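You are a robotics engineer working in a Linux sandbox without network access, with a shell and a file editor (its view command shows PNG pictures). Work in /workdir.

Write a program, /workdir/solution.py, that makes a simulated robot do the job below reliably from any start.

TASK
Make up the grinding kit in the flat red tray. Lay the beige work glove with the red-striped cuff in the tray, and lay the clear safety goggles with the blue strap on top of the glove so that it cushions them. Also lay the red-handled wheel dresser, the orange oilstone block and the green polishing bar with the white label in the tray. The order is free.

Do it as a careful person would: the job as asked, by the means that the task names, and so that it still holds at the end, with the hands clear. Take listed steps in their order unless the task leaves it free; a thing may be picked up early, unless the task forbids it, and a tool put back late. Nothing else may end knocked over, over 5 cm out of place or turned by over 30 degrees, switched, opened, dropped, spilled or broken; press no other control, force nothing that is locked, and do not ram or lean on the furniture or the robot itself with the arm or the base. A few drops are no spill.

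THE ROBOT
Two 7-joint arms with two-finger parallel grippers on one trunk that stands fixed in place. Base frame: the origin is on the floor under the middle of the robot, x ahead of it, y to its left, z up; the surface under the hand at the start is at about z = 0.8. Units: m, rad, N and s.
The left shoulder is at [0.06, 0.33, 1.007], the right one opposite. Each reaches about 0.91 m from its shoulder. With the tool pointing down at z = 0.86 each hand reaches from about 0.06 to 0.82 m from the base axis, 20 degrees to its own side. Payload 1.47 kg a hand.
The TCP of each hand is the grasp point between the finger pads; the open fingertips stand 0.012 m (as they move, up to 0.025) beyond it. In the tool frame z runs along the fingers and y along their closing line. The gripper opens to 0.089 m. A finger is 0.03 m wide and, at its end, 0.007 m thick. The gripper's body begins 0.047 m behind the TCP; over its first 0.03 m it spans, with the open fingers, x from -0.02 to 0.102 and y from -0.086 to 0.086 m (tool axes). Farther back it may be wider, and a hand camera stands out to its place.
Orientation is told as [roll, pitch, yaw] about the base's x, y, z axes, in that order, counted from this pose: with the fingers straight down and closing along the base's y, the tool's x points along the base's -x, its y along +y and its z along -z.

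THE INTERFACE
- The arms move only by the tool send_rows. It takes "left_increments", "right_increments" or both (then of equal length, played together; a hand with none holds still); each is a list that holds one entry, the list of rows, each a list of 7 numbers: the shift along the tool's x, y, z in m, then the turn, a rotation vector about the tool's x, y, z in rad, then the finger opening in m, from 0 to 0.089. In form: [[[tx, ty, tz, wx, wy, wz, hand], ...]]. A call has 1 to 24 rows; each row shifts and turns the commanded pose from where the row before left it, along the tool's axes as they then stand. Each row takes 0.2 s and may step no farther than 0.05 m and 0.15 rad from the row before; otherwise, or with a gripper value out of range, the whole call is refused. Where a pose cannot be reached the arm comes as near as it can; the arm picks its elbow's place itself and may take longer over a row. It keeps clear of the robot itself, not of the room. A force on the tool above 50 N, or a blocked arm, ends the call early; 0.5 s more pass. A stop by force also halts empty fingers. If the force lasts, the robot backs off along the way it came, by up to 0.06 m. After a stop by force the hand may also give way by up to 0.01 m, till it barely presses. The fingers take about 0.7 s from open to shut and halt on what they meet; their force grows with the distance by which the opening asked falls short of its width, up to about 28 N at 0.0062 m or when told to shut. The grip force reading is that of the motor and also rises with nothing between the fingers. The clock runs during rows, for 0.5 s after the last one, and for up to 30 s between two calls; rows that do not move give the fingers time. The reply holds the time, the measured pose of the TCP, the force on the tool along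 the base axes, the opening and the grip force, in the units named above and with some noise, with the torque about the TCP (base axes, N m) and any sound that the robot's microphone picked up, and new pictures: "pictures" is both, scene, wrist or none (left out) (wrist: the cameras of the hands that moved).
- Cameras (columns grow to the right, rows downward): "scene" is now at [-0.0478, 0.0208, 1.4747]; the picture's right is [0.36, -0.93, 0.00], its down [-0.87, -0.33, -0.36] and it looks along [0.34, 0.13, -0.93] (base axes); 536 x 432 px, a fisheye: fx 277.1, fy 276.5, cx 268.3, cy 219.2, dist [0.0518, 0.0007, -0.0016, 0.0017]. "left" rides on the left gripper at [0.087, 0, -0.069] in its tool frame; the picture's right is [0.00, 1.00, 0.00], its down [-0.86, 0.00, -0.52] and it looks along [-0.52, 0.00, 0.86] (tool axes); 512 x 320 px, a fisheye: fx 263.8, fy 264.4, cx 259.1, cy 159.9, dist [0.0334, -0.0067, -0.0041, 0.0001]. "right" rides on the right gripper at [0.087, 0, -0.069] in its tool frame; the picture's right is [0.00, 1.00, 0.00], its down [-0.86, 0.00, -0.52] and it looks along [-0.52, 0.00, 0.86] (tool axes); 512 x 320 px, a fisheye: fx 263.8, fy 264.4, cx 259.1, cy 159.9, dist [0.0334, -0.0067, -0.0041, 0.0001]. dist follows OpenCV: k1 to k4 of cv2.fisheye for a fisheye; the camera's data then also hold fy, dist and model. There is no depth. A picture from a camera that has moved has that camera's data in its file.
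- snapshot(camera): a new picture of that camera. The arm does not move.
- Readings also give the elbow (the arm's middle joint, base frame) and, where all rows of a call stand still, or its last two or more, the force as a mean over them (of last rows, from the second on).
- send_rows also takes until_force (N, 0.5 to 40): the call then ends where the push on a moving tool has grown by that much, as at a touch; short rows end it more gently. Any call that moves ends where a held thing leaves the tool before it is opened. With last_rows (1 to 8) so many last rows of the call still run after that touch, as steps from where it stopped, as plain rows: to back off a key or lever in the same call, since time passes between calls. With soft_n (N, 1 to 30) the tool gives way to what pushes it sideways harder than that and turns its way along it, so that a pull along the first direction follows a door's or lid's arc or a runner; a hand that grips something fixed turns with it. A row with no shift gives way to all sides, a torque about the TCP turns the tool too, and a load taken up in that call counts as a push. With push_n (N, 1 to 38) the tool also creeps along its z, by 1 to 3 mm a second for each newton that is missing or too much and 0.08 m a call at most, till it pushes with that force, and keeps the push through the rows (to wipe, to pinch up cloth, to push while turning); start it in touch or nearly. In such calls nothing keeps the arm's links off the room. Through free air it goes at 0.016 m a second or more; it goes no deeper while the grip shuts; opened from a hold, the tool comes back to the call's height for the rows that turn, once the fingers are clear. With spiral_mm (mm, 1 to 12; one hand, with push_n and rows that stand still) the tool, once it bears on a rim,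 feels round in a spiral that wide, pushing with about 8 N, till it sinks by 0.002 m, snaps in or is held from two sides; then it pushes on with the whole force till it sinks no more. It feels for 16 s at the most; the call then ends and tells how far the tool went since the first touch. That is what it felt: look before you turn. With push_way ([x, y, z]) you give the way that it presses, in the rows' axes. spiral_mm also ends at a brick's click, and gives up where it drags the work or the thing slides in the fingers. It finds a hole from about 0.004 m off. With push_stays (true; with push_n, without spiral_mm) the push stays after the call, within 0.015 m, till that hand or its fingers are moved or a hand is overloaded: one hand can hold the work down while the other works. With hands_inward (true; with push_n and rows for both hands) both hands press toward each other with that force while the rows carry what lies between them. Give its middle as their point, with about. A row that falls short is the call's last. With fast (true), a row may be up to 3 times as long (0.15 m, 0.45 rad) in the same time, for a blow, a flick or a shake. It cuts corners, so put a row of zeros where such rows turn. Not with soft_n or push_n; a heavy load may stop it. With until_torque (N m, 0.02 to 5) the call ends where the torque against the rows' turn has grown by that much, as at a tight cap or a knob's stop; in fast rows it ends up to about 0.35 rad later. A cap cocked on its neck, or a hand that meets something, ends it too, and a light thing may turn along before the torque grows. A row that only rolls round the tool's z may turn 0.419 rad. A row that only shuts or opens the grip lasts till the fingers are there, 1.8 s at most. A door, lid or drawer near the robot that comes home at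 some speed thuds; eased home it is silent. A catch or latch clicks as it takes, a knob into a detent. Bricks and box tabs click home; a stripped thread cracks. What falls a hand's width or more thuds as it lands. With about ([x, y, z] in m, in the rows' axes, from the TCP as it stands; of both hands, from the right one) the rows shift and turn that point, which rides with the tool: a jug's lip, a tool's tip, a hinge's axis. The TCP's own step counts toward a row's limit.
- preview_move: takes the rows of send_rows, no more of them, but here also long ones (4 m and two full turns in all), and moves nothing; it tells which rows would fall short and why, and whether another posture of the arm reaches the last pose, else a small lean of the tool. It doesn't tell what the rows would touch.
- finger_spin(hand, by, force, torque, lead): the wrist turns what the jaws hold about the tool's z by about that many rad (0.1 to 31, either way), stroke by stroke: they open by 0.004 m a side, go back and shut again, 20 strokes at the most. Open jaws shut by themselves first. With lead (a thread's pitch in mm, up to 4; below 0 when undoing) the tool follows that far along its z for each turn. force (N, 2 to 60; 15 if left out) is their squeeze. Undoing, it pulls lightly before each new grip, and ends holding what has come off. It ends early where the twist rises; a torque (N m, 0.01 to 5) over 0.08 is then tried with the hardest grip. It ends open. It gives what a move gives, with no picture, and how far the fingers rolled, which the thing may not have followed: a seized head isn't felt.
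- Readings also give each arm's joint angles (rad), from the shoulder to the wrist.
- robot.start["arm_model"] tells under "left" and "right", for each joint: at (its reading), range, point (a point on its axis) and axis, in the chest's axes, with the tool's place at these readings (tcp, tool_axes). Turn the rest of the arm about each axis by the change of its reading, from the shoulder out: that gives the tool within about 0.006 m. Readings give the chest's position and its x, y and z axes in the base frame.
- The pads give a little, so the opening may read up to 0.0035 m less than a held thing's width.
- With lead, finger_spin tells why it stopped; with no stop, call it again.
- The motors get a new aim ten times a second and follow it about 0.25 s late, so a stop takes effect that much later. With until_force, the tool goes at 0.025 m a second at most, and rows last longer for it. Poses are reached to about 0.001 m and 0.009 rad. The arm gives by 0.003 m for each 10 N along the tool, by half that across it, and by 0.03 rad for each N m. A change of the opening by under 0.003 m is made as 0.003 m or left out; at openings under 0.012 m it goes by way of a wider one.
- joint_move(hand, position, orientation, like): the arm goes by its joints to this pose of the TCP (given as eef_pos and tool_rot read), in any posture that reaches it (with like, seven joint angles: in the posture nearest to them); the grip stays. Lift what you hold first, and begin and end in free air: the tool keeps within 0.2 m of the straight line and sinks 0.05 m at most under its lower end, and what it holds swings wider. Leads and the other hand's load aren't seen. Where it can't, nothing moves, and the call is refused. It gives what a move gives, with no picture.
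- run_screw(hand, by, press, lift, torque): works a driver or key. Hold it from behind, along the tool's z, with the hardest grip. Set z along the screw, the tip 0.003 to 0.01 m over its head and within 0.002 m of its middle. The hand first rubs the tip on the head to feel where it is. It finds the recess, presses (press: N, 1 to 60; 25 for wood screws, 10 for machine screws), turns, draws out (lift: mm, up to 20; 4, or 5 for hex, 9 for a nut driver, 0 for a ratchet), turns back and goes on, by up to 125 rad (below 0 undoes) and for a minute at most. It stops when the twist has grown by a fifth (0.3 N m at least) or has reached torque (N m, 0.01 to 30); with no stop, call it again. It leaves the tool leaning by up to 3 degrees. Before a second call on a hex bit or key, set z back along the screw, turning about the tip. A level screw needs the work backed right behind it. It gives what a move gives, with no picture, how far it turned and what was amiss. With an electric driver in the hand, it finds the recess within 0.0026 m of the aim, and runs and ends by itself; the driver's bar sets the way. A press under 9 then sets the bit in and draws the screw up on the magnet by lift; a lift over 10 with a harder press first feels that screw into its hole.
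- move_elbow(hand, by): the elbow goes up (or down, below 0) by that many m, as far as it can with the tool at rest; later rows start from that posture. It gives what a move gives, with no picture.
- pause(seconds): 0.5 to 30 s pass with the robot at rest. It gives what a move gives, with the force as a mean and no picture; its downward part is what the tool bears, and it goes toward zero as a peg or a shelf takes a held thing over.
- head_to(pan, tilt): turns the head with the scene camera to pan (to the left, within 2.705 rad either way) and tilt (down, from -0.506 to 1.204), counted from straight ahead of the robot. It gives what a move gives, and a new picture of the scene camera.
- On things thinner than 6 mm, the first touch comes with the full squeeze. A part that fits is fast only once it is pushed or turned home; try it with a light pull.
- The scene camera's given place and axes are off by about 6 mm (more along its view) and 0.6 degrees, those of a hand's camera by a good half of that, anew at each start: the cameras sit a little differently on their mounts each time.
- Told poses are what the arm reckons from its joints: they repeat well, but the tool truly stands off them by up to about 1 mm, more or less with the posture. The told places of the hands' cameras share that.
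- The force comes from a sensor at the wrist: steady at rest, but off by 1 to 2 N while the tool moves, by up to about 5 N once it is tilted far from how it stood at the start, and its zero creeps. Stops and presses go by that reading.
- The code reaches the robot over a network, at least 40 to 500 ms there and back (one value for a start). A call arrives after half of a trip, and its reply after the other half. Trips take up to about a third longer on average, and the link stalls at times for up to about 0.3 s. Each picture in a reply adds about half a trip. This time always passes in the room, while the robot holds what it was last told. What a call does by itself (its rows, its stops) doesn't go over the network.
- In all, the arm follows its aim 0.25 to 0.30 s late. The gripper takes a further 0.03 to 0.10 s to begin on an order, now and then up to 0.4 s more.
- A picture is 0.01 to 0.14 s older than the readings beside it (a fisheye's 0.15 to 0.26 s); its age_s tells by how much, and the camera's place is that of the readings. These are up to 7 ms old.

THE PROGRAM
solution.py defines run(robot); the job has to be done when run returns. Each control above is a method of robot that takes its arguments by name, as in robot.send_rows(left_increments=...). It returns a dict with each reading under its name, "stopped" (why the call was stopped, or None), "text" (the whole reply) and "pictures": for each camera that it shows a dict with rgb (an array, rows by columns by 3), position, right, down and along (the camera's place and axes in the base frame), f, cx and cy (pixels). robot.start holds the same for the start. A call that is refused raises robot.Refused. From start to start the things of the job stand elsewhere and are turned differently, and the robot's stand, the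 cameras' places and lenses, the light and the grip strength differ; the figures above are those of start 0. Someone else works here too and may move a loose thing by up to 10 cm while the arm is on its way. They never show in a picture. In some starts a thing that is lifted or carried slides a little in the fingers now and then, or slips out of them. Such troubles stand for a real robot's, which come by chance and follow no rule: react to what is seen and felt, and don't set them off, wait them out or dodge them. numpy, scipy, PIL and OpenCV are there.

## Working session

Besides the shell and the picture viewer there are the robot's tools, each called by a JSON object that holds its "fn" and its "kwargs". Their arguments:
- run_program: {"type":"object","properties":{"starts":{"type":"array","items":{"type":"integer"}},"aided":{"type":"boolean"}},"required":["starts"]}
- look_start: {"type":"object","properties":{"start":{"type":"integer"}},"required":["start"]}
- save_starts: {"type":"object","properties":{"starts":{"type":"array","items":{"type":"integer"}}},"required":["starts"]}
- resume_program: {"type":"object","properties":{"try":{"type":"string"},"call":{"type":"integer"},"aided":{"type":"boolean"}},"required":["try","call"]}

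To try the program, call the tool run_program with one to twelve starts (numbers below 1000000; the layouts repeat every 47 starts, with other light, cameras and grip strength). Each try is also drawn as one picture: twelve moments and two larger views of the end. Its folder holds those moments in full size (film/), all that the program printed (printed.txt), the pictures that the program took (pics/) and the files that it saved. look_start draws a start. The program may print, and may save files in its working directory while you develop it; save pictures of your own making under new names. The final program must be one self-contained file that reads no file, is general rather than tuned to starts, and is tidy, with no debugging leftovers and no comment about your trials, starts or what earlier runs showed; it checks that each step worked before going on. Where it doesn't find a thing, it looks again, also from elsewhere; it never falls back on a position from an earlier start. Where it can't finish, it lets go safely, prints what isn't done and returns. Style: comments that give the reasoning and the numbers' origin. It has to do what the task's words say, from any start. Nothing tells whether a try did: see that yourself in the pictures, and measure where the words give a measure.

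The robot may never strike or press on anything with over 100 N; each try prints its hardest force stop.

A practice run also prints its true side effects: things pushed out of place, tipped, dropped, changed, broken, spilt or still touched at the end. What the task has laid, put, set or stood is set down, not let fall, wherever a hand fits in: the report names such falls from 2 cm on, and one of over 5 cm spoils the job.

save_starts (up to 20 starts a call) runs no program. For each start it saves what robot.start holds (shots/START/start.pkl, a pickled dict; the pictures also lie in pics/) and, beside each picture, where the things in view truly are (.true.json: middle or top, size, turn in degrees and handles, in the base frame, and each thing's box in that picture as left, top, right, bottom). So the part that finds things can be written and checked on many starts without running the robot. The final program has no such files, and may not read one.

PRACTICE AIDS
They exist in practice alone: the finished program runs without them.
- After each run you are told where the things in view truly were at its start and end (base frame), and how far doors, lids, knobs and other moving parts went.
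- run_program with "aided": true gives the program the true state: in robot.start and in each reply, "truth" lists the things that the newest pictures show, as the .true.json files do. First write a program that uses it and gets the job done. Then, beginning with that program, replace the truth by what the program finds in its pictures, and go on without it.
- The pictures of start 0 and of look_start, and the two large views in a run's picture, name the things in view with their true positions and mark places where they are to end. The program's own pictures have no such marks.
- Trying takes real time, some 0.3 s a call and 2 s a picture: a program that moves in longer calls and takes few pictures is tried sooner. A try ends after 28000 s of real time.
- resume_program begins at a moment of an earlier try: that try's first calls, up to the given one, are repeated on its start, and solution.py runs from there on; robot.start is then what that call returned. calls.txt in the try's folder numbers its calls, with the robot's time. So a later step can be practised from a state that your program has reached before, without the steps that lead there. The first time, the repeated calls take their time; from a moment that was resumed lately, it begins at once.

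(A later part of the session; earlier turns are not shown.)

```bash
cd /workdir && cat dev/src/c_plan.py
```

```text
# ------------------------------------------------------------ grips and plans

# What the pads close on: its middle in the thing's own axes, its thickness, and
# the height down to which the fingertips go.  The goggles are taken by the frame,
# one finger inside the strap and above the nose piece.
Hold = namedtuple('Hold', 'middle width floor')
HOLD = {
    'bar': Hold((0, 0, 0.016), 0.035, 0.004),
    'stone': Hold((0, 0, 0.011), 0.040, 0.003),
    'dresser': Hold((0.012, 0, 0.012), 0.023, 0.003),
    'goggles': Hold((0, -0.055, 0.062), 0.046, 0.029),
    'glove': Hold((0, 0, 0.045), 0.029, 0.030),     # by a raised side strip, see below
}
PITCHES = (0, 0.15, 0.3, 0.45, 0.6)
# Rolling lifts one finger, so the lower the thing, the less it may roll.
ROLL_LIMIT = {'bar': 0.34, 'stone': 0.18, 'dresser': 0.18, 'goggles': 0.3}
CARRY = 0.045       # loads travel this high: over the 25 mm rim, and a slip is no long fall
EASE = 0.007        # each finger backs off this far to let go between other things

# The glove is a flat slab too wide for the jaws.  It bends only along two lines,
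# 27 mm to each side of its middle, so a side strip is folded up and then gripped.
FOLD_LINE = 0.027
GLOVE_EDGE = {-1: 0.071, 1: 0.077}      # from the middle; +1 is the thumb's side
GLOVE_DROP = 0.105                      # how far the rest hangs down below a fold line

# pick: the tool's pose in the thing's own axes; hold: the same for setting it down;
# spot: where it goes, in the axes of the tray (goggles: of the glove).
Plan = namedtuple('Plan', 'cost hand opening pick hold spot side', defaults=(0,))


def hover_height(name):
    """How far over its grip a hand has its fingertips 18 mm clear of the thing."""
    return SIZE[name][2] + 0.018 - (0.004 if name == 'glove' else HOLD[name].floor)


def grip_pose(hold, axes, opening, shift=0.0):
    """The tool aimed at the hold's middle (plus a shift along u), its lowest tip at the floor."""
    tips = np.vstack([finger_points(w)[:12] for w in (opening, hold.width)])
    lowest = (axes[..., 2, :] @ tips.T).min(-1)
    depth = (hold.floor - hold.middle[2] - lowest) / axes[..., 2, 2]
    return hold.middle + np.multiply.outer(shift, EX) + depth[..., None] * axes[..., 2], axes


def best_picks(name, hand, places):
    """The cheapest way to pick a thing up, for each camera side, pitch and grip point.

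    These stay the same till it is set down.  For the farthest spots a tool is held
    30 mm off its middle.  Far things that lie across the arm also need some roll,
    or jaws that come askew and turn the thing as they shut.
    """
    hold, obstacles = HOLD[name], blocks(places, [name])
    rolls = ROLL_LIMIT[name] * np.linspace(-1, 1, 5)
    skews = (0, -0.2, 0.2, -0.4, 0.4) if name in TOOLS else (0,)
    leans = [(pitch, 0) for pitch in PITCHES] + [(PITCHES[-1], 0.03)] * (name in TOOLS)
    towards, pitches, shifts = np.array([(side, pitch, -back * np.cos(side)) for side in (0, np.pi)
                                         for pitch, back in leans]).T[..., None]
    best = [Plan(np.inf, hand, 0, None, None, None)] * len(towards)
    for skew, slack in itertools.product(skews, (0.03, 0.018)):
        opening = min(WIDEST, hold.width / np.cos(skew) + 0.045 * abs(np.tan(skew)) + slack)
        picks = grip_pose(hold, tool_axes(towards + skew, pitches, rolls), opening, shifts)
        poses = pose_at(places[name], picks)
        costs = (np.maximum(effort(hand, poses, opening, obstacles),
                            effort(hand, raised(poses, hover_height(name)), opening, obstacles))
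                 + 3 * pitches ** 2 + 2 * (rolls / ROLL_LIMIT[name]) ** 2 + 80 * abs(shifts)
                 + 5 * abs(skew) + 1.0 * (slack < 0.02))
        for i, j in enumerate(costs.argmin(1)):
            if costs[i, j] < best[i].cost:
                level = tool_axes(towards[i, 0], pitches[i, 0], rolls[j] / 2)
                best[i] = Plan(costs[i, j], hand, opening, (picks[0][i, j], picks[1][i, j]),
                               grip_pose(hold, level, hold.width, shifts[i, 0]), None)
    return [plan for plan in best if plan.cost < NEVER]


def poses_over(under, spots, hold):
    """Tool poses in the base frame that bring a held thing to each of many spots."""
    turns = rot(UP, spots[:, 2])
    return pose_at(under, (spots[:, [0, 1, 3]] + turns @ hold[0], turns @ hold[1]))


def turning(hand, a, b):
    """A small cost for twisting the wrist between two poses."""
    return 0.3 * abs(posture(hand, a)[3] - posture(hand, b)[3])


def footprints(name, spots):
    """Half sizes, along the tray's axes, of a tool at the spots and of the fingers on it."""
    halves = np.array([np.array(SIZE[name][:2]) / 2, [0.05, HOLD[name].width / 2 + EASE + 0.011]])
    across = abs(np.sin(spots[:, 2])) > 0.5
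    return np.where(across[:, None, None], halves[:, ::-1], halves)


def tool_options(name, hands, places):
    """All spots in the tray that a tool can be brought to: spots, costs and plans."""
    tray = places['tray']
    grid = itertools.product(np.arange(-0.18, 0.181, 0.012), np.arange(-0.108, 0.109, 0.009),
                             np.arange(4) * np.pi / 2, [TRAY_FLOOR - BENCH])
    spots = np.array(list(grid))
    wall_gap = (TRAY_ROOM - abs(spots[:, :2]) - footprints(name, spots).max(1)).min(1)
    spots, wall_gap = spots[wall_gap > 0.003], wall_gap[wall_gap > 0.003]
    plans = [plan for hand in hands for plan in best_picks(name, hand, places)]
    if not plans:
        return spots[:0], np.zeros(0), []
    costs = []
    for plan in plans:
        poses = raised(poses_over(tray, spots, plan.hold), CARRY)
        costs.append(plan.cost + strain(plan.hand, poses)
                     + turning(plan.hand, pose_at(places[name], plan.pick), poses))
    which, costs = np.argmin(costs, 0), np.min(costs, 0) + crowding(wall_gap)
    # A tool fills the same room end for end: keep the cheaper way round.
    order = np.argsort(costs)
    rooms = np.round(np.c_[spots[order, :2], abs(np.sin(spots[order, 2]))], 4) + 0.0
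    keep = order[np.unique(rooms, axis=0, return_index=True)[1]]
    keep = keep[costs[keep] < NEVER]
    return spots[keep], costs[keep], [plans[i] for i in which[keep]]


def share_out(options, places, waiting):
    """Spots for up to three tools together: the whole cost, and each one's plan.

    options: tool_options by name.  waiting: what will have left its present place.
    """
    obstacles = blocks(places, ['tray', *waiting])
    short = {}
    for name, (spots, costs, plans) in options.items():
        fingers = finger_points(HOLD[name].width + 2 * EASE)[12:18] * [3, 1, 0]
        points = np.vstack([outline(name), fingers])
        points = carried(points, poses_over(places['tray'], spots, (np.zeros(3), np.eye(3))))
        costs = costs + crowding(clearance(points, obstacles))
        # The cheapest spot of each 24 x 18 mm cell keeps the joint search small.
        order = np.argsort(costs)
        cells = np.c_[np.floor(spots[order, :2] / [0.024, 0.018] + 0.25),
                      abs(np.sin(spots[order, 2])) > 0.5]
        keep = order[np.sort(np.unique(cells, axis=0, return_index=True)[1])][:160]
        keep = keep[costs[keep] < NEVER]
        if len(keep):
            short[name] = spots[keep], costs[keep], [plans[i] for i in keep]
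    names = list(short)
    total = np.zeros([len(short[name][0]) for name in names], np.float32)

    def spread(values, *axes):
        return values.reshape([n if i in axes else 1 for i, n in enumerate(total.shape)])

    for i, name in enumerate(names):
        total += spread(short[name][1], i)
    for (i, a), (j, b) in itertools.combinations(enumerate(names), 2):
        offset = abs(short[a][0][:, None, :2] - short[b][0][None, :, :2])
        size_a, size_b = footprints(a, short[a][0]), footprints(b, short[b][0])
        gaps = [(offset - size_a[:, None, m] - size_b[None, :, n]).max(-1)
                for m, n in ((0, 0), (0, 1), (1, 0))]   # both are never held at once
        total += spread(crowding(np.min(gaps, 0)), i, j)
    best = np.unravel_index(total.argmin(), total.shape)
    chosen = {name: short[name][2][k]._replace(spot=Place(*short[name][0][k]))
              for name, k in zip(names, best)}
    return float(total[best]) + NEVER * (len(options) - len(names)), chosen


def plan_tool(name, hands, places, waiting):
    """A plan for one tool that leaves room for the others that are still waiting."""
    others = [other for other in waiting if other in TOOLS and other != name and other in places]
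    options = {other: tool_options(other, HANDS, places) for other in others}
    options[name] = tool_options(name, hands, places)
    cost, chosen = share_out(options, places, [name, *waiting])
    if cost >= NEVER:
        cost, chosen = share_out({name: options[name]}, places, [name])
    return chosen.get(name)


def plan_goggles(hands, places):
    """The goggles go on the glove's middle, best with strap and frame along its length."""
    yaws = np.arange(24) * np.pi / 12
    spots = np.array([(u - 0.012 * np.sin(yaw) * abs(np.cos(yaw)), 0.012 * np.cos(yaw) ** 3, yaw,
                       SIZE['glove'][2]) for u in (0, -0.025, 0.025) for yaw in yaws])
    obstacles, best = blocks(places, ['goggles']), None
    for plan in [plan for hand in hands for plan in best_picks('goggles', hand, places)]:
        poses = poses_over(places['glove'], spots, plan.hold)
        costs = (plan.cost + effort(plan.hand, raised(poses, 0.04), plan.opening, obstacles)
                 + turning(plan.hand, pose_at(places['goggles'], plan.pick), poses)
                 + 2 * np.cos(spots[:, 2]) ** 2 + 40 * abs(spots[:, 0]))
        if costs.min() < (best.cost if best else NEVER):
            best = plan._replace(cost=costs.min(), spot=Place(*spots[costs.argmin()]))
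    return best


def fold_up(side, towards):
    """How the fingers fold a side strip up: (position, axes, opening) in the glove's axes.

    One fingertip holds the glove's middle down.  The other starts 10 mm outside
    the edge, closes by 16 mm, which takes up any error in the edge's place, and
    rolls the strip round its fold line till it stays up by itself (77 degrees).
    Gives the closing poses, the rolling poses and the fold line's new place.
    """
    out, x_axis = side * EY, np.cos(towards) * EX
    outer = (GLOVE_EDGE[side] + 0.010) * out + 0.006 * UP
    inner = outer - 0.0857 * out + 0.020 * UP           # 0.088 m off, on the glove's top
    line = (FOLD_LINE - 0.006) * out + 0.013 * UP
    strip = GLOVE_EDGE[side] - FOLD_LINE

    def pose(tip):
        opening = np.linalg.norm(tip - inner)
        along = np.cross(x_axis, tip - inner) / opening
        along *= -np.sign(along[2])
        return ((tip + inner) / 2 - overhang(opening) * along,
                np.stack([x_axis, np.cross(along, x_axis), along], 1), opening)

    closing = [pose(outer - by * out) for by in (0, 0, 0, 0, 0.004, 0.008, 0.012, 0.016, 0.016)]
    rolling = [pose(line + (strip - by) * (np.cos(angle) * out + np.sin(angle) * UP))
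               for angle, by in zip(np.linspace(-0.15, 1.35, 16), np.linspace(0, 0.004, 16))]
    return closing, rolling, line


def strip_grip(side, towards, pitch, roll=0.0):
    """The tool's pose on a raised strip, which leans outwards by roll, in the glove's axes."""
    position, axes = grip_pose(HOLD['glove'], tool_axes(towards, pitch), HOLD['glove'].width)
    lean = rot(EX, -side * roll)
    return side * FOLD_LINE * EY + 0.013 * UP + lean @ (position - 0.013 * UP), lean @ axes


def draping(side, hold):
    """Tool positions, in the laid glove's axes, that let the hanging glove down flat.

    Its low edge lands first and the hand swings down round it, pulling a little
    all the way so that the glove cannot buckle.
    """
    angles = np.linspace(np.pi / 2, 0, 9)[:, None]
    arc = GLOVE_DROP * (np.sin(angles) * UP - 1.05 * (1 - np.cos(angles)) * side * EY)
    return hold[0] + np.vstack([arc[0] + CARRY * UP, arc])


def plan_glove(hands, places, waiting):
    """Which strip to lift, and the corner of the tray that leaves most room for the tools."""
    glove, tray, obstacles = places['glove'], places['tray'], blocks(places, ['glove'])
    options = {name: tool_options(name, HANDS, places)
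               for name in waiting if name in TOOLS and name in places}
    corner = TRAY_ROOM - np.array(SIZE['glove'][:2]) / 2 - 0.022     # 22 mm from two walls
    spots, rooms = [], []
    for u, v in itertools.product((-corner[0], 0, corner[0]), (-corner[1], corner[1])):
        spot = Place(u, v, 0, TRAY_FLOOR - BENCH)
        room = share_out(options, {**places, 'glove': place_on(tray, spot)}, list(options))[0]
        spots += [spot, spot._replace(yaw=np.pi)]
        rooms += [min(room, 100)] * 2
    spots, best = np.array(spots), None
    for hand, side, towards in itertools.product(hands, (-1, 1), (0, np.pi)):
        closing, rolling, _ = fold_up(side, towards)
        folding = max(effort(hand, pose_at(glove, pose), pose[2], obstacles)
                      for pose in (closing[0], rolling[5], rolling[10], rolling[-1]))
        for pitch, roll in itertools.product(PITCHES, (0.25, 0, 0.5)):
            pick, hold = strip_grip(side, towards, pitch), strip_grip(side, towards, pitch, roll)
            at = pose_at(glove, pick)
            lifting = max(effort(hand, at, WIDEST, obstacles),
                          strain(hand, raised(at, GLOVE_DROP + CARRY)))
            if folding + lifting >= NEVER:
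                break
            laying = [effort(hand, poses_over(tray, spots, (position, hold[1])), 0.06, obstacles)
                      for position in draping(side, hold)[::3]]
            # With the strip towards the near wall, the loose edge lands in free room.
            loose_edge_at_wall = side * np.cos(spots[:, 2]) * spots[:, 1] < 0
            costs = (folding + lifting + np.max(laying, 0) + rooms + 3 * loose_edge_at_wall
                     + turning(hand, at, poses_over(tray, spots, hold))
                     + 5 * pitch ** 2 + 3 * abs(roll - 0.25) + 0.5 * (side > 0))
            if costs.min() < (best.cost if best else NEVER):
                best = Plan(costs.min(), hand, WIDEST, pick, hold, Place(*spots[costs.argmin()]), side)
    return best
```

```bash
cd /workdir && cat dev/src/d_job.py
```

```text
# --------------------------------------------------------------------- the job

# Parked out to the sides, the arms hide nothing of the bench from the head camera.
PARKING = {'left': np.array([0.17, 0.62, 1.12]), 'right': np.array([0.17, -0.62, 1.12])}
ELBOW_UP = [-1.2, -0.5, 0.0, 2.2, 0.0, 1.4, 0.0]    # joint angles near that pose, for both arms
TOUCH = 3.0         # N; a moving tool's force reading is off by up to 2 N
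VIEW_DISTANCE = {'tray': 0.42, 'glove': 0.34, 'goggles': 0.28}      # 0.24 for the tools
ATTEMPTS = 5        # for each thing


class Job:
    def __init__(self, robot):
        self.robot = robot
        self.readings = dict(robot.start)
        self.opening = dict.fromkeys(HANDS, WIDEST)     # as last asked for
        self.parked = set()
        self.places = {}        # where each thing was last seen
        self.laid = set()       # what has been set down gently and not dropped since

    # ---- moving

    def call(self, control, **arguments):
        reply = getattr(self.robot, control)(**arguments)
        self.readings.update(reply)
        return reply

    def pose(self, hand):
        turn = Rotation.from_euler('xyz', self.readings[hand + '_tool_rot']).as_matrix()
        return np.array(self.readings[hand + '_eef_pos']), turn @ ZERO_TURN

    def width(self, hand):
        return self.readings[hand + '_width']

    def play(self, hand, poses, **options):
        """One call through (position, axes, opening) steps; gives why it stopped, or None."""
        rows = [[*(a[1].T @ (b[0] - a[0])), *Rotation.from_matrix(a[1].T @ b[1]).as_rotvec(),
                 min(b[2], WIDEST)] for a, b in zip(poses, poses[1:])]
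        self.opening[hand] = rows[-1][6]
        self.parked.discard(hand)
        rows = np.array(rows).tolist()
        return self.call('send_rows', **{hand + '_increments': [rows]}, **options)['stopped']

    def follow(self, hand, poses, step=0.045, opening=None, **options):
        """Move through the poses, by at most `step` a row; gives why it stopped, or None."""
        opening = self.opening[hand] if opening is None else opening
        steps = []
        for a, b in zip([self.pose(hand), *poses], poses):
            angle = Rotation.from_matrix(a[1].T @ b[1]).magnitude()
            count = int(max(np.linalg.norm(b[0] - a[0]) / step, angle / 0.135)) + 1
            steps += zip(*between(a, b, np.arange(1, count + 1) / count), [opening] * count)
        for first in range(0, len(steps), 24):
            # Later calls go on from the commanded pose, which the step before names.
            before = steps[first - 1] if first else self.pose(hand)
            stopped = self.play(hand, [before, *steps[first:first + 24]], **options)
            if stopped:
                return stopped
        return None

    def reach(self, hand, poses, **options):
        """Follow an empty hand's way to its end.

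        Coming off a thing that the fingers only touched stops a call as if it had been lost.
        """
        for _ in range(3):
            stopped = self.follow(hand, poses, **options)
            if not stopped or 'left the tool' not in stopped:
                break
            here = self.pose(hand)[0]
            poses = poses[int(np.argmin([np.linalg.norm(p[0] - here) for p in poses])):]
        if stopped or np.linalg.norm(self.pose(hand)[0] - poses[-1][0]) > 0.012:
            raise Setback(f'the {hand} hand did not get where it was sent ({stopped})')

    def set_fingers(self, hand, opening):
        here = self.pose(hand)
        self.play(hand, [here, (*here, opening)])

    def travel(self, hand, goal, opening=WIDEST):
        """Bring an empty hand to a pose, past all the things."""
        widest = max(opening, self.opening[hand])
        way, _ = route(hand, self.pose(hand), goal, widest, blocks(self.places))
        self.reach(hand, way, opening=opening)

    def lower(self, hand, goal, beyond=0.0):
        """Go to a pose and on downwards till a touch; gives how far above the pose it ended."""
        for _ in range(3):
            stopped = self.follow(hand, [raised(goal, -beyond)], step=0.005, until_force=TOUCH)
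            if not stopped or 'left the tool' not in stopped:
                break
        return self.pose(hand)[0][2] - goal[0][2]

    def rise(self, hand, by):
        """Draw an empty hand up out of the things, and back a little where it is stretched."""
        position, axes = self.pose(hand)
        back = unit((SHOULDER[hand] - position) * [1, 1, 0])
        excess = max(0.0, posture(hand, (position + by * UP, axes))[1] - 0.64)
        self.reach(hand, [(position + by * UP + excess * back, axes)], step=0.02)

    def park(self, hand):
        """Take an arm aside, and give it a posture with room in every joint."""
        if hand in self.parked:
            return
        goal = PARKING[hand], tool_axes(heading(PARKING[hand] - SHOULDER[hand]))
        if self.pose(hand)[0][2] < 1.0:     # a joint move may sink and stray: first get clear
            self.travel(hand, goal)
        turn = Rotation.from_matrix(goal[1] @ ZERO_TURN).as_euler('xyz')
        self.call('joint_move', hand=hand, position=goal[0].tolist(), orientation=turn.tolist(),
                  like=ELBOW_UP)
        self.parked.add(hand)

    # ---- looking

    def look(self, camera):
        """Take a picture and bring the places up to date; gives the names of what it showed."""
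        picture = self.call('snapshot', camera=camera)['pictures'][camera]
        return update_places(self.places, picture, self.readings.get(camera + '_width'))

    def survey(self):
        for hand in HANDS:
            self.park(hand)
        picture = self.call('head_to', pan=0.2, tilt=0.85)['pictures']['scene']
        return update_places(self.places, picture, None)

    def view(self, hand, target, distance, axes=None):
        """Look at a point with a hand's camera, the other arm being out of the way."""
        self.park(HANDS[hand == 'left'])
        axes = self.pose(hand)[1] if axes is None else axes
        upright = tool_axes(heading(axes[:, 0]))
        self.travel(hand, lookout(hand, np.asarray(target), upright, distance, blocks(self.places)))
        return self.look(hand)

    def inspect(self, hand, name, axes=None):
        """Measure a thing from close by; where it is not, look for it."""
        for _ in range(3):
            if name not in self.places and not self.search(name):
                break
            place = self.places[name]
            target = [place.x, place.y, place.z + SIZE[name][2] / 2]
            seen = self.view(hand, target, VIEW_DISTANCE.get(name, 0.24), axes)
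            if name not in seen:
                self.places.pop(name, None)
            elif np.hypot(self.places[name].x - place.x, self.places[name].y - place.y) < 0.04:
                return
        raise Setback(f'the {name} is not to be seen')

    def search(self, name):
        """Look for a thing with the head camera, then over the bench with each hand's."""
        self.survey()
        for x, y in ((0.6, 0.0), (0.7, 0.45), (0.4, 0.4), (0.7, -0.35), (0.4, -0.3)):
            if name not in self.places:
                self.view(HANDS[y < 0], [x, y, BENCH], 0.45)
        return name in self.places

    # ---- one thing

    def in_place(self, name):
        """Whether a thing, as last seen, lies where the task wants it."""
        under = 'glove' if name == 'goggles' else 'tray'
        if not (name in self.laid and name in self.places and under in self.places):
            return False
        place = self.places[name]
        if name == 'goggles':       # the frame and the strap's back both stand on the glove
            feet = to_own(self.places['glove'], to_base(place, [(0, -0.045, 0), (0, 0.04, 0)]))
            return self.in_place('glove') and (abs(feet[:, :2]) < [0.115, 0.062]).all()
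        points = to_base(place, outline(name))
        inside = (abs(to_own(self.places['tray'], points)[:, :2]) < TRAY_ROOM + 0.003).all()
        others = blocks(self.places, ['tray', 'goggles', name] if name in TOOLS else SIZE)
        return inside and clearance(points, others) > -0.008

    def plan(self, name, hands):
        waiting = [other for other in ORDER if other != name and not self.in_place(other)]
        for needed in (name, 'glove' if name == 'goggles' else 'tray'):
            if needed not in self.places and not self.search(needed):
                raise Setback(f'the {needed} is not to be seen')
        if name == 'glove':
            return plan_glove(hands, self.places, waiting)
        if name == 'goggles':
            return plan_goggles(hands, self.places)
        return plan_tool(name, hands, self.places, waiting)

    def first_pose(self, name, plan):
        """Where the hand first meets the thing."""
        if name == 'glove':
            closing = fold_up(plan.side, heading(plan.pick[1][:, 0]))[0]
            return pose_at(self.places[name], closing[0])
        return pose_at(self.places[name], plan.pick)

    def approach(self, name):
        """Plan, and bring the open hand over the thing; a last look shows it is still there."""
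        plan = self.plan(name, HANDS)
        hand = plan.hand if plan else HANDS[self.places[name].y < 0]
        self.inspect(hand, name, plan and self.first_pose(name, plan)[1])
        for _ in range(3):
            plan = self.plan(name, [hand])
            if plan is None:
                raise Setback(f'there is no way to grip the {name} and set it down')
            before = self.places[name]
            self.travel(hand, raised(self.first_pose(name, plan), hover_height(name)), plan.opening)
            self.look(hand)
            if name in self.places and apart(self.places[name], before) < 0.012:
                return plan
            self.inspect(hand, name)
        raise Setback(f'the {name} does not stay where it was seen')

    def holds(self, hand, name):
        """Whether the fingers stand about as far apart as the thing is thick."""
        return -0.012 < self.width(hand) - HOLD[name].width < 0.022

    def grip(self, name, hand, pose):
        """Sink the open fingers round a thing and shut them."""
        above = pose[0] * [1, 1, 0] + self.pose(hand)[0] * UP, pose[1]
        if np.linalg.norm(above[0] - self.pose(hand)[0]) > 0.004:
            self.reach(hand, [above])
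        if self.lower(hand, pose) > 0.006:
            raise Setback(f'the fingers met something above the {name}')
        self.laid.discard(name)
        self.set_fingers(hand, 0.0)
        if not self.holds(hand, name):
            raise Setback(f'the fingers did not close on the {name}')

    def haul(self, name, hand, poses, **options):
        """Move a held thing; gives why the move stopped, or None."""
        stopped = self.follow(hand, poses, **options)
        if not self.holds(hand, name):
            self.places.pop(name, None)
            raise Setback(f'the {name} slipped out of the fingers')
        return stopped

    def carry(self, name, hand, goal, load):
        """Carry a held thing to a pose.  load: its points, measured from the TCP.

        A thing may slide down in the fingers, which shows in their opening, and it
        would then drag along whatever it meets.  So the way is gone in short
        stretches, by touch near other things, and higher after any sign of a slide.
        """
        obstacles, first = blocks(self.places, [name]), self.pose(hand)

        def load_at(pose):
            return load @ rot(UP, heading(pose[1][:, 0]) - heading(first[1][:, 0])).T

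        for higher in (0.0, 0.02, 0.04):
            start, width = raised(self.pose(hand), min(higher, 0.02)), self.width(hand)
            way, _ = route(hand, start, raised(goal, higher), width, obstacles, load_at(start))
            near = [clearance(pose[0] + load_at(pose) - CARRY * UP, obstacles) < 0.03 for pose in way]
            for i in range(0, len(way), 3):
                options = {'until_force': TOUCH} if any(near[i:i + 3]) else {}
                stopped = self.haul(name, hand, way[i:i + 3], step=0.032, **options)
                if stopped or (higher < 0.04 and abs(self.width(hand) - width) > 0.0012):
                    break
            else:
                return
        raise Setback(f'the way with the {name} is barred')

    def move_thing(self, name, plan):
        """Take a tool or the goggles to the planned spot and set it down by touch."""
        hand, place = plan.hand, self.places[name]
        self.grip(name, hand, self.first_pose(name, plan))
        load = to_base(place, outline(name)) - self.pose(hand)[0]
        del self.places[name]
        self.haul(name, hand, [raised(self.pose(hand), CARRY)], step=0.012)
        target = place_on(self.places['glove' if name == 'goggles' else 'tray'], plan.spot)
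        goal = pose_at(target, plan.hold)
        self.carry(name, hand, raised(goal, BENCH + CARRY - target.z), load)
        self.lower(hand, goal, beyond=0.004)
        held = self.holds(hand, name)
        self.set_fingers(hand, min(WIDEST, max(self.width(hand), HOLD[name].width) + 2 * EASE))
        self.places[name] = target
        self.rise(hand, hover_height(name))
        if not held:
            raise Setback(f'the {name} slipped out as it was set down')

    def fold_strip(self, plan):
        """Fold one side strip of the glove up; gives the pose for gripping it."""
        hand, glove = plan.hand, self.places['glove']
        closing, rolling, line = fold_up(plan.side, heading(plan.pick[1][:, 0]))
        start = pose_at(glove, closing[0])
        self.reach(hand, [(start[0] * [1, 1, 0] + self.pose(hand)[0] * UP, start[1])],
                   opening=closing[0][2])
        if abs(self.lower(hand, start, beyond=0.008)) > 0.0065:
            raise Setback('the fingers did not come down astride the edge of the glove')
        self.laid.discard('glove')
        for poses in (closing, rolling):    # 8 N keeps the glove under the inner fingertip
            self.play(hand, poses, push_n=8)
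        position, axes = self.pose(hand)
        out = rot(UP, glove.yaw) @ (plan.side * EY)
        self.reach(hand, [(position + 0.003 * out + 0.012 * UP, axes)], step=0.004)
        pick = pose_at(glove, (plan.pick[0] + (line[1] - plan.side * FOLD_LINE) * EY, plan.pick[1]))
        self.reach(hand, [raised(pick, 0.033)], step=0.01, opening=WIDEST)
        return pick

    def smooth(self, hand, pose, sides):
        """Stroke raised strips of the glove flat, from its middle outwards.

        pose: any tool pose in the glove's axes that the arm reaches there.
        """
        glove, self.opening[hand] = self.places['glove'], 0.0
        over_top = SIZE['glove'][2] + 0.007
        middle = grip_pose(Hold((0, 0, over_top), 0.0, over_top), pose[1], 0.0)
        for side in sides:
            start, end = (pose_at(glove, (middle[0] + side * v * EY, middle[1])) for v in (-0.012, 0.055))
            self.reach(hand, [raised(start, 0.04), raised(start, 0.04)])
            self.lower(hand, start)
            self.follow(hand, [end], step=0.005, until_force=2 * TOUCH)
            self.rise(hand, 0.04)

    def move_glove(self, plan):
        """Lift the glove by a folded-up strip, and drape it over the planned spot."""
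        hand, glove = plan.hand, self.places['glove']
        self.grip('glove', hand, self.fold_strip(plan))
        del self.places['glove']
        # Going up over its middle keeps the trailing side inside the room it lay in.
        position, axes = self.pose(hand)
        inwards = rot(UP, glove.yaw) @ (-plan.side * EY)
        self.haul('glove', hand, [(position + 0.035 * inwards + (GLOVE_DROP + CARRY) * UP, axes)],
                  step=0.015)
        hanging = outline('glove') * [1, 0.3, 0] - (GLOVE_DROP + plan.pick[0][2]) * UP
        target = place_on(self.places['tray'], plan.spot)
        way = [pose_at(target, (position, plan.hold[1])) for position in draping(plan.side, plan.hold)]
        self.carry('glove', hand, way[0], hanging @ rot(UP, glove.yaw).T)
        self.haul('glove', hand, way[1:-2], step=0.012, until_force=2 * TOUCH)
        self.lower(hand, way[-1])
        held = self.holds(hand, 'glove')
        self.set_fingers(hand, 0.06)
        self.places['glove'] = target
        position, axes = self.pose(hand)
        self.reach(hand, [(position - 0.045 * axes[:, 2], axes)], step=0.012)
        if not held:
            raise Setback('the glove slipped out as it was laid down')
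        self.smooth(hand, plan.hold, [plan.side])

    def put(self, name):
        """One attempt at one thing, ending with a look at how it lies."""
        plan = self.approach(name)
        if name == 'glove':
            self.move_glove(plan)
        else:
            self.move_thing(name, plan)
        self.laid.add(name)
        self.inspect(plan.hand, 'tray')

    def let_go(self):
        """After a setback: set down whatever a hand still holds, and get the hands clear."""
        for hand in set(HANDS) - self.parked:
            position, axes = self.pose(hand)
            if self.opening[hand] == 0 and self.width(hand) > 0.008:
                self.lower(hand, (position * [1, 1, 0] + (BENCH + 0.027) * UP, axes))
            if self.opening[hand] == 0:
                self.set_fingers(hand, min(WIDEST, self.width(hand) + 2 * EASE))
            for _ in range(3):
                if self.pose(hand)[0][2] < BENCH + 0.1:
                    position, axes = self.pose(hand)
                    self.follow(hand, [(position * [1, 1, 0] + (BENCH + 0.11) * UP, axes)], step=0.02)

    def work(self):
        """Do what is not done yet, till all is done or the attempts are used up."""
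        self.survey()
        self.inspect('left', 'tray')
        attempts = dict.fromkeys(ORDER, ATTEMPTS)
        while True:
            due = [name for name in ORDER if attempts[name] and not self.in_place(name)
                   and (name != 'goggles' or self.in_place('glove'))]
            if not due:
                return
            attempts[due[0]] -= 1
            try:
                self.put(due[0])
            except (Setback, self.robot.Refused) as setback:
                print(f'{due[0]}: {setback}')
                self.let_go()


def run(robot):
    job = Job(robot)
    job.work()
    for hand in HANDS:
        job.park(hand)
    missing = [name for name in ORDER if not job.in_place(name)]
    print('Not done: ' + ', '.join(missing) if missing else 'The kit is made up.')
```

```bash
cd /workdir && cat dev/x9.py; echo ------; cat dev/x10.py; echo ------; cat dev/src/shim.py; echo -----; cat dev/src/shim_truth.py; echo -----; cat dev/mock.py; echo ----; cat dev/lay.py dev/ed.py
```

```text
def gt(job):
    t=[t for t in job.readings['truth'] if t['name']=='work gloves'][0]
    return Place(*t['centre'][:2],np.radians(t['yaw']),BENCH),t
def tips_pose(tip,inner,towards):
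    w=np.linalg.norm(tip-inner); y=(tip-inner)/w
    x=unit(np.cross(UP,y)); x*=np.sign(x[0]*np.cos(towards))
    z=np.cross(x,y); z*=-np.sign(z[2])
    return (tip+inner)/2-overhang(w)*z,np.stack([x,np.cross(z,x),z],1),w
def _run(robot):
    job=Job(robot); job.survey(); h='left'
    job.inspect(h,'glove')
    g,_=gt(job); ax=rot(UP,g.yaw)@EX
    Rr=rot(np.cross(-UP,ax),0.85)@np.stack([-ax,np.cross(-UP,-ax),-UP],1)
    job.call('joint_move',hand='right',position=(np.array([g.x,g.y,0.89])-0.23*ax).tolist(),orientation=Rotation.from_matrix(Rr@ZERO_TURN).as_euler('xyz').tolist(),like=[1,0.5,0,1.6,0,1,2.5])
    job.call('snapshot',camera='right')
    for uA,v0,rise,wend,push in TRIALS:
        g,t=gt(job); job.places['glove']=g; side=1
        if t['foot_top_z'][1]>0.832 or t['tilt']>10: print('> NOT FLAT',t); break
        towards=0
        def rep(tag,pic=False):
            p,t=gt(job); o=to_own(g,[p.x,p.y,BENCH]); pos,R=job.pose(h); w=job.width(h)
            tips=[to_own(g,pos+R@[0,s*w/2,overhang(w)])[1:]*[side,1]*1000 for s in (-1,1)]
            print('>%s c %.0f %.0f yaw %.0f z %.0f %.0f tilt %d F %s w %.0f'%(tag,*(o[:2]*1000),np.degrees(wrap(p.yaw-g.yaw)),*((np.array(t['foot_top_z'])-0.8)*1000),t['tilt'],np.round(job.readings[h+'_force']).astype(int).tolist(),w*1000),np.round(tips).astype(int).tolist(),_n[0]+1 if pic else '')
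            if pic: job.call('snapshot',camera='right')
        tip=np.array([uA,v0,0.003]); inner=np.array([uA,v0-np.sqrt(WIDEST**2-0.0225**2),0.0255])
        first=tips_pose(tip,inner,towards)
        s=pose_at(g,(first[0]+0.014*EY,first[1])); s2=pose_at(g,first)
        job.travel(h,raised(s,0.04))
        dz=job.lower(h,s,beyond=0.008)
        job.reach(h,[raised(s,dz+0.003),raised(s2,dz+0.003),raised(s2,dz+0.003)],step=0.004); rep('side %s'%((uA,v0,rise,wend,push),))
        rows=[first]*5
        ws=np.arange(WIDEST,wend,-0.004)[1:]
        for w in ws:
            z=0.003+rise*np.sqrt((WIDEST-w)/(WIDEST-ws[-1]))
            rows.append(tips_pose(np.array([uA,inner[1]+np.sqrt(w**2-(z-0.0255)**2),z]),inner,towards))
        st=job.play(h,rows,push_n=push); rep('closed '+(st or '')[:20],True)
        job.set_fingers(h,0); rep('shut',True)
        start=job.pose(h)
        st=job.follow(h,[raised(start,0.05)],step=0.008); rep('lift '+(st or '')[:20],True)
        if gt(job)[1]['foot_top_z'][1]>0.86:
            st=job.follow(h,[raised(start,0.25)],step=0.02); rep('high '+(st or '')[:20])
            job.call('snapshot',camera='scene')
            job.follow(h,[raised(start,0.02)],step=0.02,until_force=6); rep('down')
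        job.lower(h,start); job.set_fingers(h,WIDEST); rep('open')
        job.reach(h,[raised(job.pose(h),0.08)],step=0.015); rep('up')
_run0=_run
TRIALS=[(0.105,0.053,0.0,0.050,8),(0.105,0.053,0.018,0.050,8),(0.105,0.053,0.032,0.050,8)]
------


def gt(job):
    t=[t for t in job.readings['truth'] if t['name']=='work gloves'][0]
    return Place(*t['centre'][:2],np.radians(t['yaw']),BENCH),t
def tips_pose(tip,inner,towards):
    w=np.linalg.norm(tip-inner); y=(tip-inner)/w
    x=unit(np.cross(UP,y)); x*=np.sign(x[0]*np.cos(towards))
    z=np.cross(x,y); z*=-np.sign(z[2])
    return (tip+inner)/2-overhang(w)*z,np.stack([x,np.cross(z,x),z],1),w
def _run(robot):
    job=Job(robot); job.survey(); h='left'
    job.inspect(h,'glove')
    g,_=gt(job); ax=rot(UP,g.yaw)@EX
    Rr=rot(np.cross(-UP,ax),0.9)@np.stack([-ax,np.cross(-UP,-ax),-UP],1)
    job.call('joint_move',hand='right',position=(np.array([g.x,g.y,0.89])-0.27*ax).tolist(),orientation=Rotation.from_matrix(Rr@ZERO_TURN).as_euler('xyz').tolist(),like=[1,0.5,0,1.6,0,1,2.5])
    job.call('snapshot',camera='right')
    for uA,v0,rise,wend,push,R,D in TRIALS:
        g,t=gt(job); job.places['glove']=g; side=1
        if t['foot_top_z'][1]>0.832 or t['tilt']>10: print('> NOT FLAT',t); break
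        towards=0
        def rep(tag,pic=False):
            p,t=gt(job); o=to_own(g,[p.x,p.y,BENCH]); pos,R=job.pose(h); w=job.width(h)
            tips=[to_own(g,pos+R@[0,s*w/2,overhang(w)])[1:]*[side,1]*1000 for s in (-1,1)]
            print('>%s c %.0f %.0f yaw %.0f z %.0f %.0f tilt %d F %s w %.0f'%(tag,*(o[:2]*1000),np.degrees(wrap(p.yaw-g.yaw)),*((np.array(t['foot_top_z'])-0.8)*1000),t['tilt'],np.round(job.readings[h+'_force']).astype(int).tolist(),w*1000),np.round(tips).astype(int).tolist(),_n[0]+1 if pic else '')
            if pic: job.call('snapshot',camera='right')
        tip=np.array([uA,v0,0.003]); inner=np.array([uA,v0-np.sqrt(WIDEST**2-0.0225**2),0.0255])
        first=tips_pose(tip,inner,towards)
        s=pose_at(g,(first[0]+0.014*EY,first[1])); s2=pose_at(g,first)
        job.travel(h,raised(s,0.04))
        dz=job.lower(h,s,beyond=0.008)
        job.reach(h,[raised(s,dz+0.003),raised(s2,dz+0.003),raised(s2,dz+0.003)],step=0.004); rep('side %s'%((uA,v0,rise,wend,push),))
        rows=[first]*5
        ws=np.arange(WIDEST,wend,-0.004)[1:]
        for w in ws:
            z=0.003+rise*np.sqrt((WIDEST-w)/(WIDEST-ws[-1]))
            rows.append(tips_pose(np.array([uA,inner[1]+np.sqrt(w**2-(z-0.0255)**2),z]),inner,towards))
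        st=job.play(h,rows,push_n=push); rep('closed '+(st or '')[:20])
        job.set_fingers(h,0); rep('shut')
        start=job.pose(h); V=rot(UP,g.yaw)@EY
        st=job.follow(h,[raised(start,0.10)],step=0.012); rep('lift '+(st or '')[:20],True)
        end=start[0]+0.03*V
        arc=[(end+0.062*np.sin(a)*UP-R*(1-np.cos(a))*V,start[1]) for a in np.linspace(np.pi/2,0,9)]
        job.follow(h,[raised(arc[0],0.03),arc[0]],step=0.02); rep('arc0',True)
        job.follow(h,arc[1:5],step=0.01); rep('arc4',True)
        job.follow(h,arc[5:-1],step=0.01); dz=job.lower(h,arc[-1]); rep('arc8 %.0f'%(dz*1000),True)
        job.set_fingers(h,0.07); rep('open',True)
        job.reach(h,[raised(job.pose(h),0.08)],step=0.015); rep('up',True)
        # flatten: drag the far strip away
        F=place_on(g,Place(0,0.035,0,0)); job.opening[h]=0
        a=grip_pose(Hold((0,-0.055,0.026),0.0,0.026),tool_axes(towards),0.0)
        A=pose_at(F,a); job.reach(h,[raised(A,0.07),raised(A,0.03)])
        dz=job.lower(h,A,beyond=0.004); rep('touch %.0f'%(dz*1000))
        A=job.pose(h)
        st=job.play(h,[(*A,0)]*3+[(A[0]-x*V,A[1],0) for x in np.linspace(0,D,9)],push_n=5); rep('drag '+(st or '')[:20],True)
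        job.reach(h,[raised(job.pose(h),0.08)],step=0.015); rep('up')
        job.opening[h]=WIDEST
_run0=_run
TRIALS=[(0.105,0.053,0.0,0.050,8,0.06,0.05),(0.105,0.053,0.0,0.050,8,0.075,0.05),(0.105,0.053,0.0,0.050,8,0.06,0.04)]
------


# ---- DEV logging
import pickle, sys, time
np.set_printoptions(precision=3, suppress=True, linewidth=200)
_NM={'red tray':'tray','work gloves':'glove','safety goggles':'goggles','polishing bar':'bar','oilstone':'stone','wheel dresser':'dresser','spindle oil aerosol can':'can'}
_truth={}; _n=[0]
def _stack():
    f=sys._getframe(2); out=[]
    while f and f.f_code.co_name!='work' and len(out)<9:
        if f.f_code.co_name not in ('play','follow','call','_call','_w'): out.append(f.f_code.co_name)
        f=f.f_back
    return '<'.join(out[:3])
_call0=Job.call
def _call(self,control,**a):
    r=_call0(self,control,**a); _n[0]+=1
    h=a.get('hand') or ('left' if 'left_increments' in a else 'right' if 'right_increments' in a else None)
    if h:
        n=len(a.get(h+'_increments',[[]])[0]); o={k:v for k,v in a.items() if k in('until_force','push_n')}
        print('%3d %6.1f %s %-28s n%-2d %s p %s r %s F %s w %.4f q %s %s'%(_n[0],r['clock'],h[0],_stack(),n,''.join(k[0]+str(v) for k,v in o.items()),r[h+'_eef_pos'],np.round(r[h+'_tool_rot'],2).tolist(),r[h+'_force'],r[h+'_width'],np.round(r[h+'_joint angles'],1).tolist(),('STOP '+r['stopped'][:110]) if r['stopped'] else ''))
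        for line in r['text'].split('\n'):
            if any(w in line.lower() for w in ('sound','thud','short','heard')): print('      TEXT',line[:200])
    if r.get('pictures'):
        _truth.clear()
        for t in r.get('truth') or []:
            if t['name'] in _NM: _truth[_NM[t['name']]]=t
            elif t['name']=='tray': _truth.setdefault('tray',dict(centre=t['top'],yaw=t['yaw'],foot_top_z=[0.8,0.825],tilt=0))
            else: print('      OTHER',t)
        for c,p in r['pictures'].items():
            if not globals().get('MOCK'): pickle.dump(dict(picture=p,camera=c,width=self.readings.get(c+'_width'),truth=dict(_truth),places={k:tuple(v) for k,v in self.places.items()},where=_stack(),readings={k:v for k,v in self.readings.items() if k not in('pictures','truth','text')}),open('view_%03d_%s.pkl'%(_n[0],c),'wb'))
            print('%3d %6.1f PICTURE %s %s'%(_n[0],self.readings['clock'],c,_stack()),' '.join('%s(%.3f %.3f %d z%.3f-%.3f t%d)'%(k,*t['centre'][:2],t['yaw'],*t['foot_top_z'],t['tilt']) for k,t in _truth.items()))
    return r
Job.call=_call
_plan0=Job.plan
def _plan(self,name,hands):
    t=time.time(); p=_plan0(self,name,hands)
    ang=lambda R:np.round([np.arcsin(np.clip(R[2,0]/np.hypot(R[2,0],R[2,2]),-1,1)),np.arcsin(R[2,1]),heading(R[:,1])+np.pi/2],2)
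    if p is None: print('    PLAN',name,'NONE')
    else:
        tg=place_on(self.places['glove' if name=='goggles' else 'tray'],p.spot)
        print('    PLAN %s %s cost %.1f open %.3f pick %s hold %s at %s spot %s side %d target %.3f %.3f %d (%.1fs)'%(name,p.hand,p.cost,p.opening,ang(p.pick[1]),ang(p.hold[1]),p.hold[0],np.array(p.spot)[:3],p.side,tg.x,tg.y,np.degrees(tg.yaw),time.time()-t))
    return p
Job.plan=_plan
_route0=route
def route(*a,**k):
    w,c=_route0(*a,**k)
    if c>12: print('    ROUTE cost %.1f'%c,a[1][0],'->',a[2][0])
    return w,c

_init0=Job.__init__
def _init(self,robot):
    _init0(self,robot)
    for t in robot.start.get('truth') or []:
        if globals().get('USE_TRUTH') and _NM.get(t['name'])=='can': self.places['can']=Place(*t['centre'][:2],0,BENCH)
Job.__init__=_init
import io, contextlib
_run0=run
def run(robot):
    # the full log goes to a file; only setbacks are printed
    buf=io.StringIO()
    try:
        with contextlib.redirect_stdout(buf): _run0(robot)
    finally:
        open('log.txt','w').write(buf.getvalue())
        for line in buf.getvalue().split('\n'):
            if line and not line[0] in ' 0123456789': print(line[:330])
-----


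# ---- DEV: truth in place of perception
USE_TRUTH = True
def update_places(places, picture, opening):
    seen = set()
    for name, t in _truth.items():
        if t['centre'][2] < 0.7: continue
        z = round(t['foot_top_z'][0], 3)
        z = BENCH if z < 0.801 else z
        places[name] = Place(t['centre'][0], t['centre'][1], np.radians(t['yaw']), z)
        seen.add(name)
    return seen
-----
import sys,time,io,contextlib; sys.path.insert(0,'dev')
from lay import *
G={'MOCK':True}
exec(''.join(open(f'dev/src/{n}.py').read() for n in ('a_base','c_plan','d_job','shim','shim_truth')),G)
globals().update({k:v for k,v in G.items() if not k.startswith('__')})
INV={v:k for k,v in NM.items()}
class Mock:
    class Refused(Exception): pass
    def __init__(s,lay):
        s.P={k:Place(*v) for k,v in lay.items()}; s.t=0; s.held={}
        s.pose={'left':(np.array([.45,.3,1.05]),ZERO_TURN),'right':(np.array([.4,-.1,1.05]),ZERO_TURN)}; s.w={h:.089 for h in HANDS}; s.start=s.rep(); s.worst=0
    def rep(s,pic=None,stopped=None):
        r={'clock':s.t,'stopped':stopped,'text':'','pictures':{pic:{}} if pic else {}}
        for h in HANDS:
            r.update({h+'_eef_pos':s.pose[h][0].round(4).tolist(),h+'_tool_rot':Rotation.from_matrix(s.pose[h][1]@ZERO_TURN).as_euler('xyz').tolist(),h+'_width':s.w[h],h+'_force':[0,0,0],h+'_joint angles':list(map(float,posture(h,s.pose[h])[1:]))})
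        if pic: r['truth']=[dict(name=INV[k],centre=[p.x,p.y,p.z],yaw=np.degrees(p.yaw),tilt=0,foot_top_z=[p.z,p.z]) for k,p in s.P.items()]
        return r
    def snapshot(s,camera): s.t+=.4; return s.rep(camera)
    def head_to(s,**k): s.t+=2; return s.rep('scene')
    def joint_move(s,hand,position,orientation,like):
        s.pose[hand]=np.array(position),Rotation.from_euler('xyz',orientation).as_matrix()@ZERO_TURN; s.t+=3; return s.rep()
    def send_rows(s,until_force=None,push_n=None,**k):
        (key,(rows,)),=[(a,b) for a,b in k.items() if 'incr' in a]; h=key.split('_')[0]; assert 1<=len(rows)<=24; s.t+=.8
        for r in rows:
            r=np.array(r); assert np.linalg.norm(r[:3])<=.05 and np.linalg.norm(r[3:6])<=.15 and 0<=r[6]<=.089,r
            p,R=s.pose[h]; s.pose[h]=p+R@r[:3],R@Rotation.from_rotvec(r[3:6]).as_matrix(); s.t+=max(.2,np.linalg.norm(r[:3])/.025 if until_force else 0)
            _,reach,bend,tw=posture(h,s.pose[h])
            if reach>.648 or abs(tw)>2.9 or bend<-.2 or reach<.17: print('    BAD posture',reach,bend,tw)
            if s.job.name and s.job.name=='glove' and until_force and not s.held and s.job.folding and s.pose[h][0][2]<s.job.folding: return s.rep(stopped='force')
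            if r[6]==0 and h not in s.held and len(rows)==1 and s.pose[h][0][2]<.9 and s.w[h]>.03:
                s.held[h]=s.job.name; s.w[h]=HOLD[s.job.name].width
            elif r[6]>0 and h in s.held:
                n=s.held.pop(h); s.P[n]=place_on(s.P['glove' if n=='goggles' else 'tray'],s.job.last.spot); s.w[h]=r[6]
            elif h not in s.held: s.w[h]=r[6]
        return s.rep()
class J(Job):
    name=None; folding=None
    def approach(self,name):
        self.name=name; self.last=Job.approach(self,name); return self.last
    def fold_strip(self,plan):
        self.folding=self.first_pose('glove',plan)[0][2]; lower=self.lower
        def once(*a,**k):
            r=lower(*a,**k); self.folding=None; return 0
        self.lower=once
        try: return Job.fold_strip(self,plan)
        finally: del self.lower
def go(lay):
    m=Mock(lay); j=J(m); m.job=j; G['_n'][0]=0; j.work()
    for h in HANDS: j.park(h)
    return [n for n in ORDER if not j.in_place(n)],m.t,G['_n'][0]
if __name__=='__main__':
    for s in map(int,sys.argv[2:]):
        lay=layout(s); lay.setdefault('can',(0.65,0.80,0,0.8)); t=time.time()
        b=io.StringIO()
        with contextlib.redirect_stdout(b): r=go(lay)
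        L=b.getvalue().split('\n')
        if sys.argv[1]=='v': print('\n'.join(l[:200] for l in L))
        print('==',s,r,'cpu %.0f'%(time.time()-t))
        if sys.argv[1]!='v':
            for i,l in enumerate(L):
                if 'ROUTE' in l or ('BAD' in l and 'BAD' not in L[i+1]) or 'NONE' in l or l[:1].isalpha(): print(l[:150],'|',L[i+1][:60])
----
import json,glob,numpy as np
NM={'red tray':'tray','work gloves':'glove','safety goggles':'goggles','polishing bar':'bar','oilstone':'stone','wheel dresser':'dresser','spindle oil aerosol can':'can'}
def layout(s):
    th={}
    for c in ('scene','left','right'):
        for t in json.load(open(f'/workdir/shots/{s}/pics/000_{c}.true.json'))['things']:
            if t['name'] in NM: th[NM[t['name']]]=(t['centre'][0],t['centre'][1],np.radians(t['yaw']),0.8)
    return th
class Ed:
    def __init__(s,n): s.p=f'/workdir/dev/src/{n}.py'; s.s=open(s.p).read()
    def rep(s,a,b):
        assert s.s.count(a)==1,(a,s.s.count(a)); s.s=s.s.replace(a,b); return s
    def cut(s,a,b,new):
        i=s.s.index(a); j=s.s.index(b,i); s.s=s.s[:i]+new+s.s[j:]; return s
    def __enter__(s): return s
    def __exit__(s,t,*a):
        if t is None: open(s.p,'w').write(s.s)
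```

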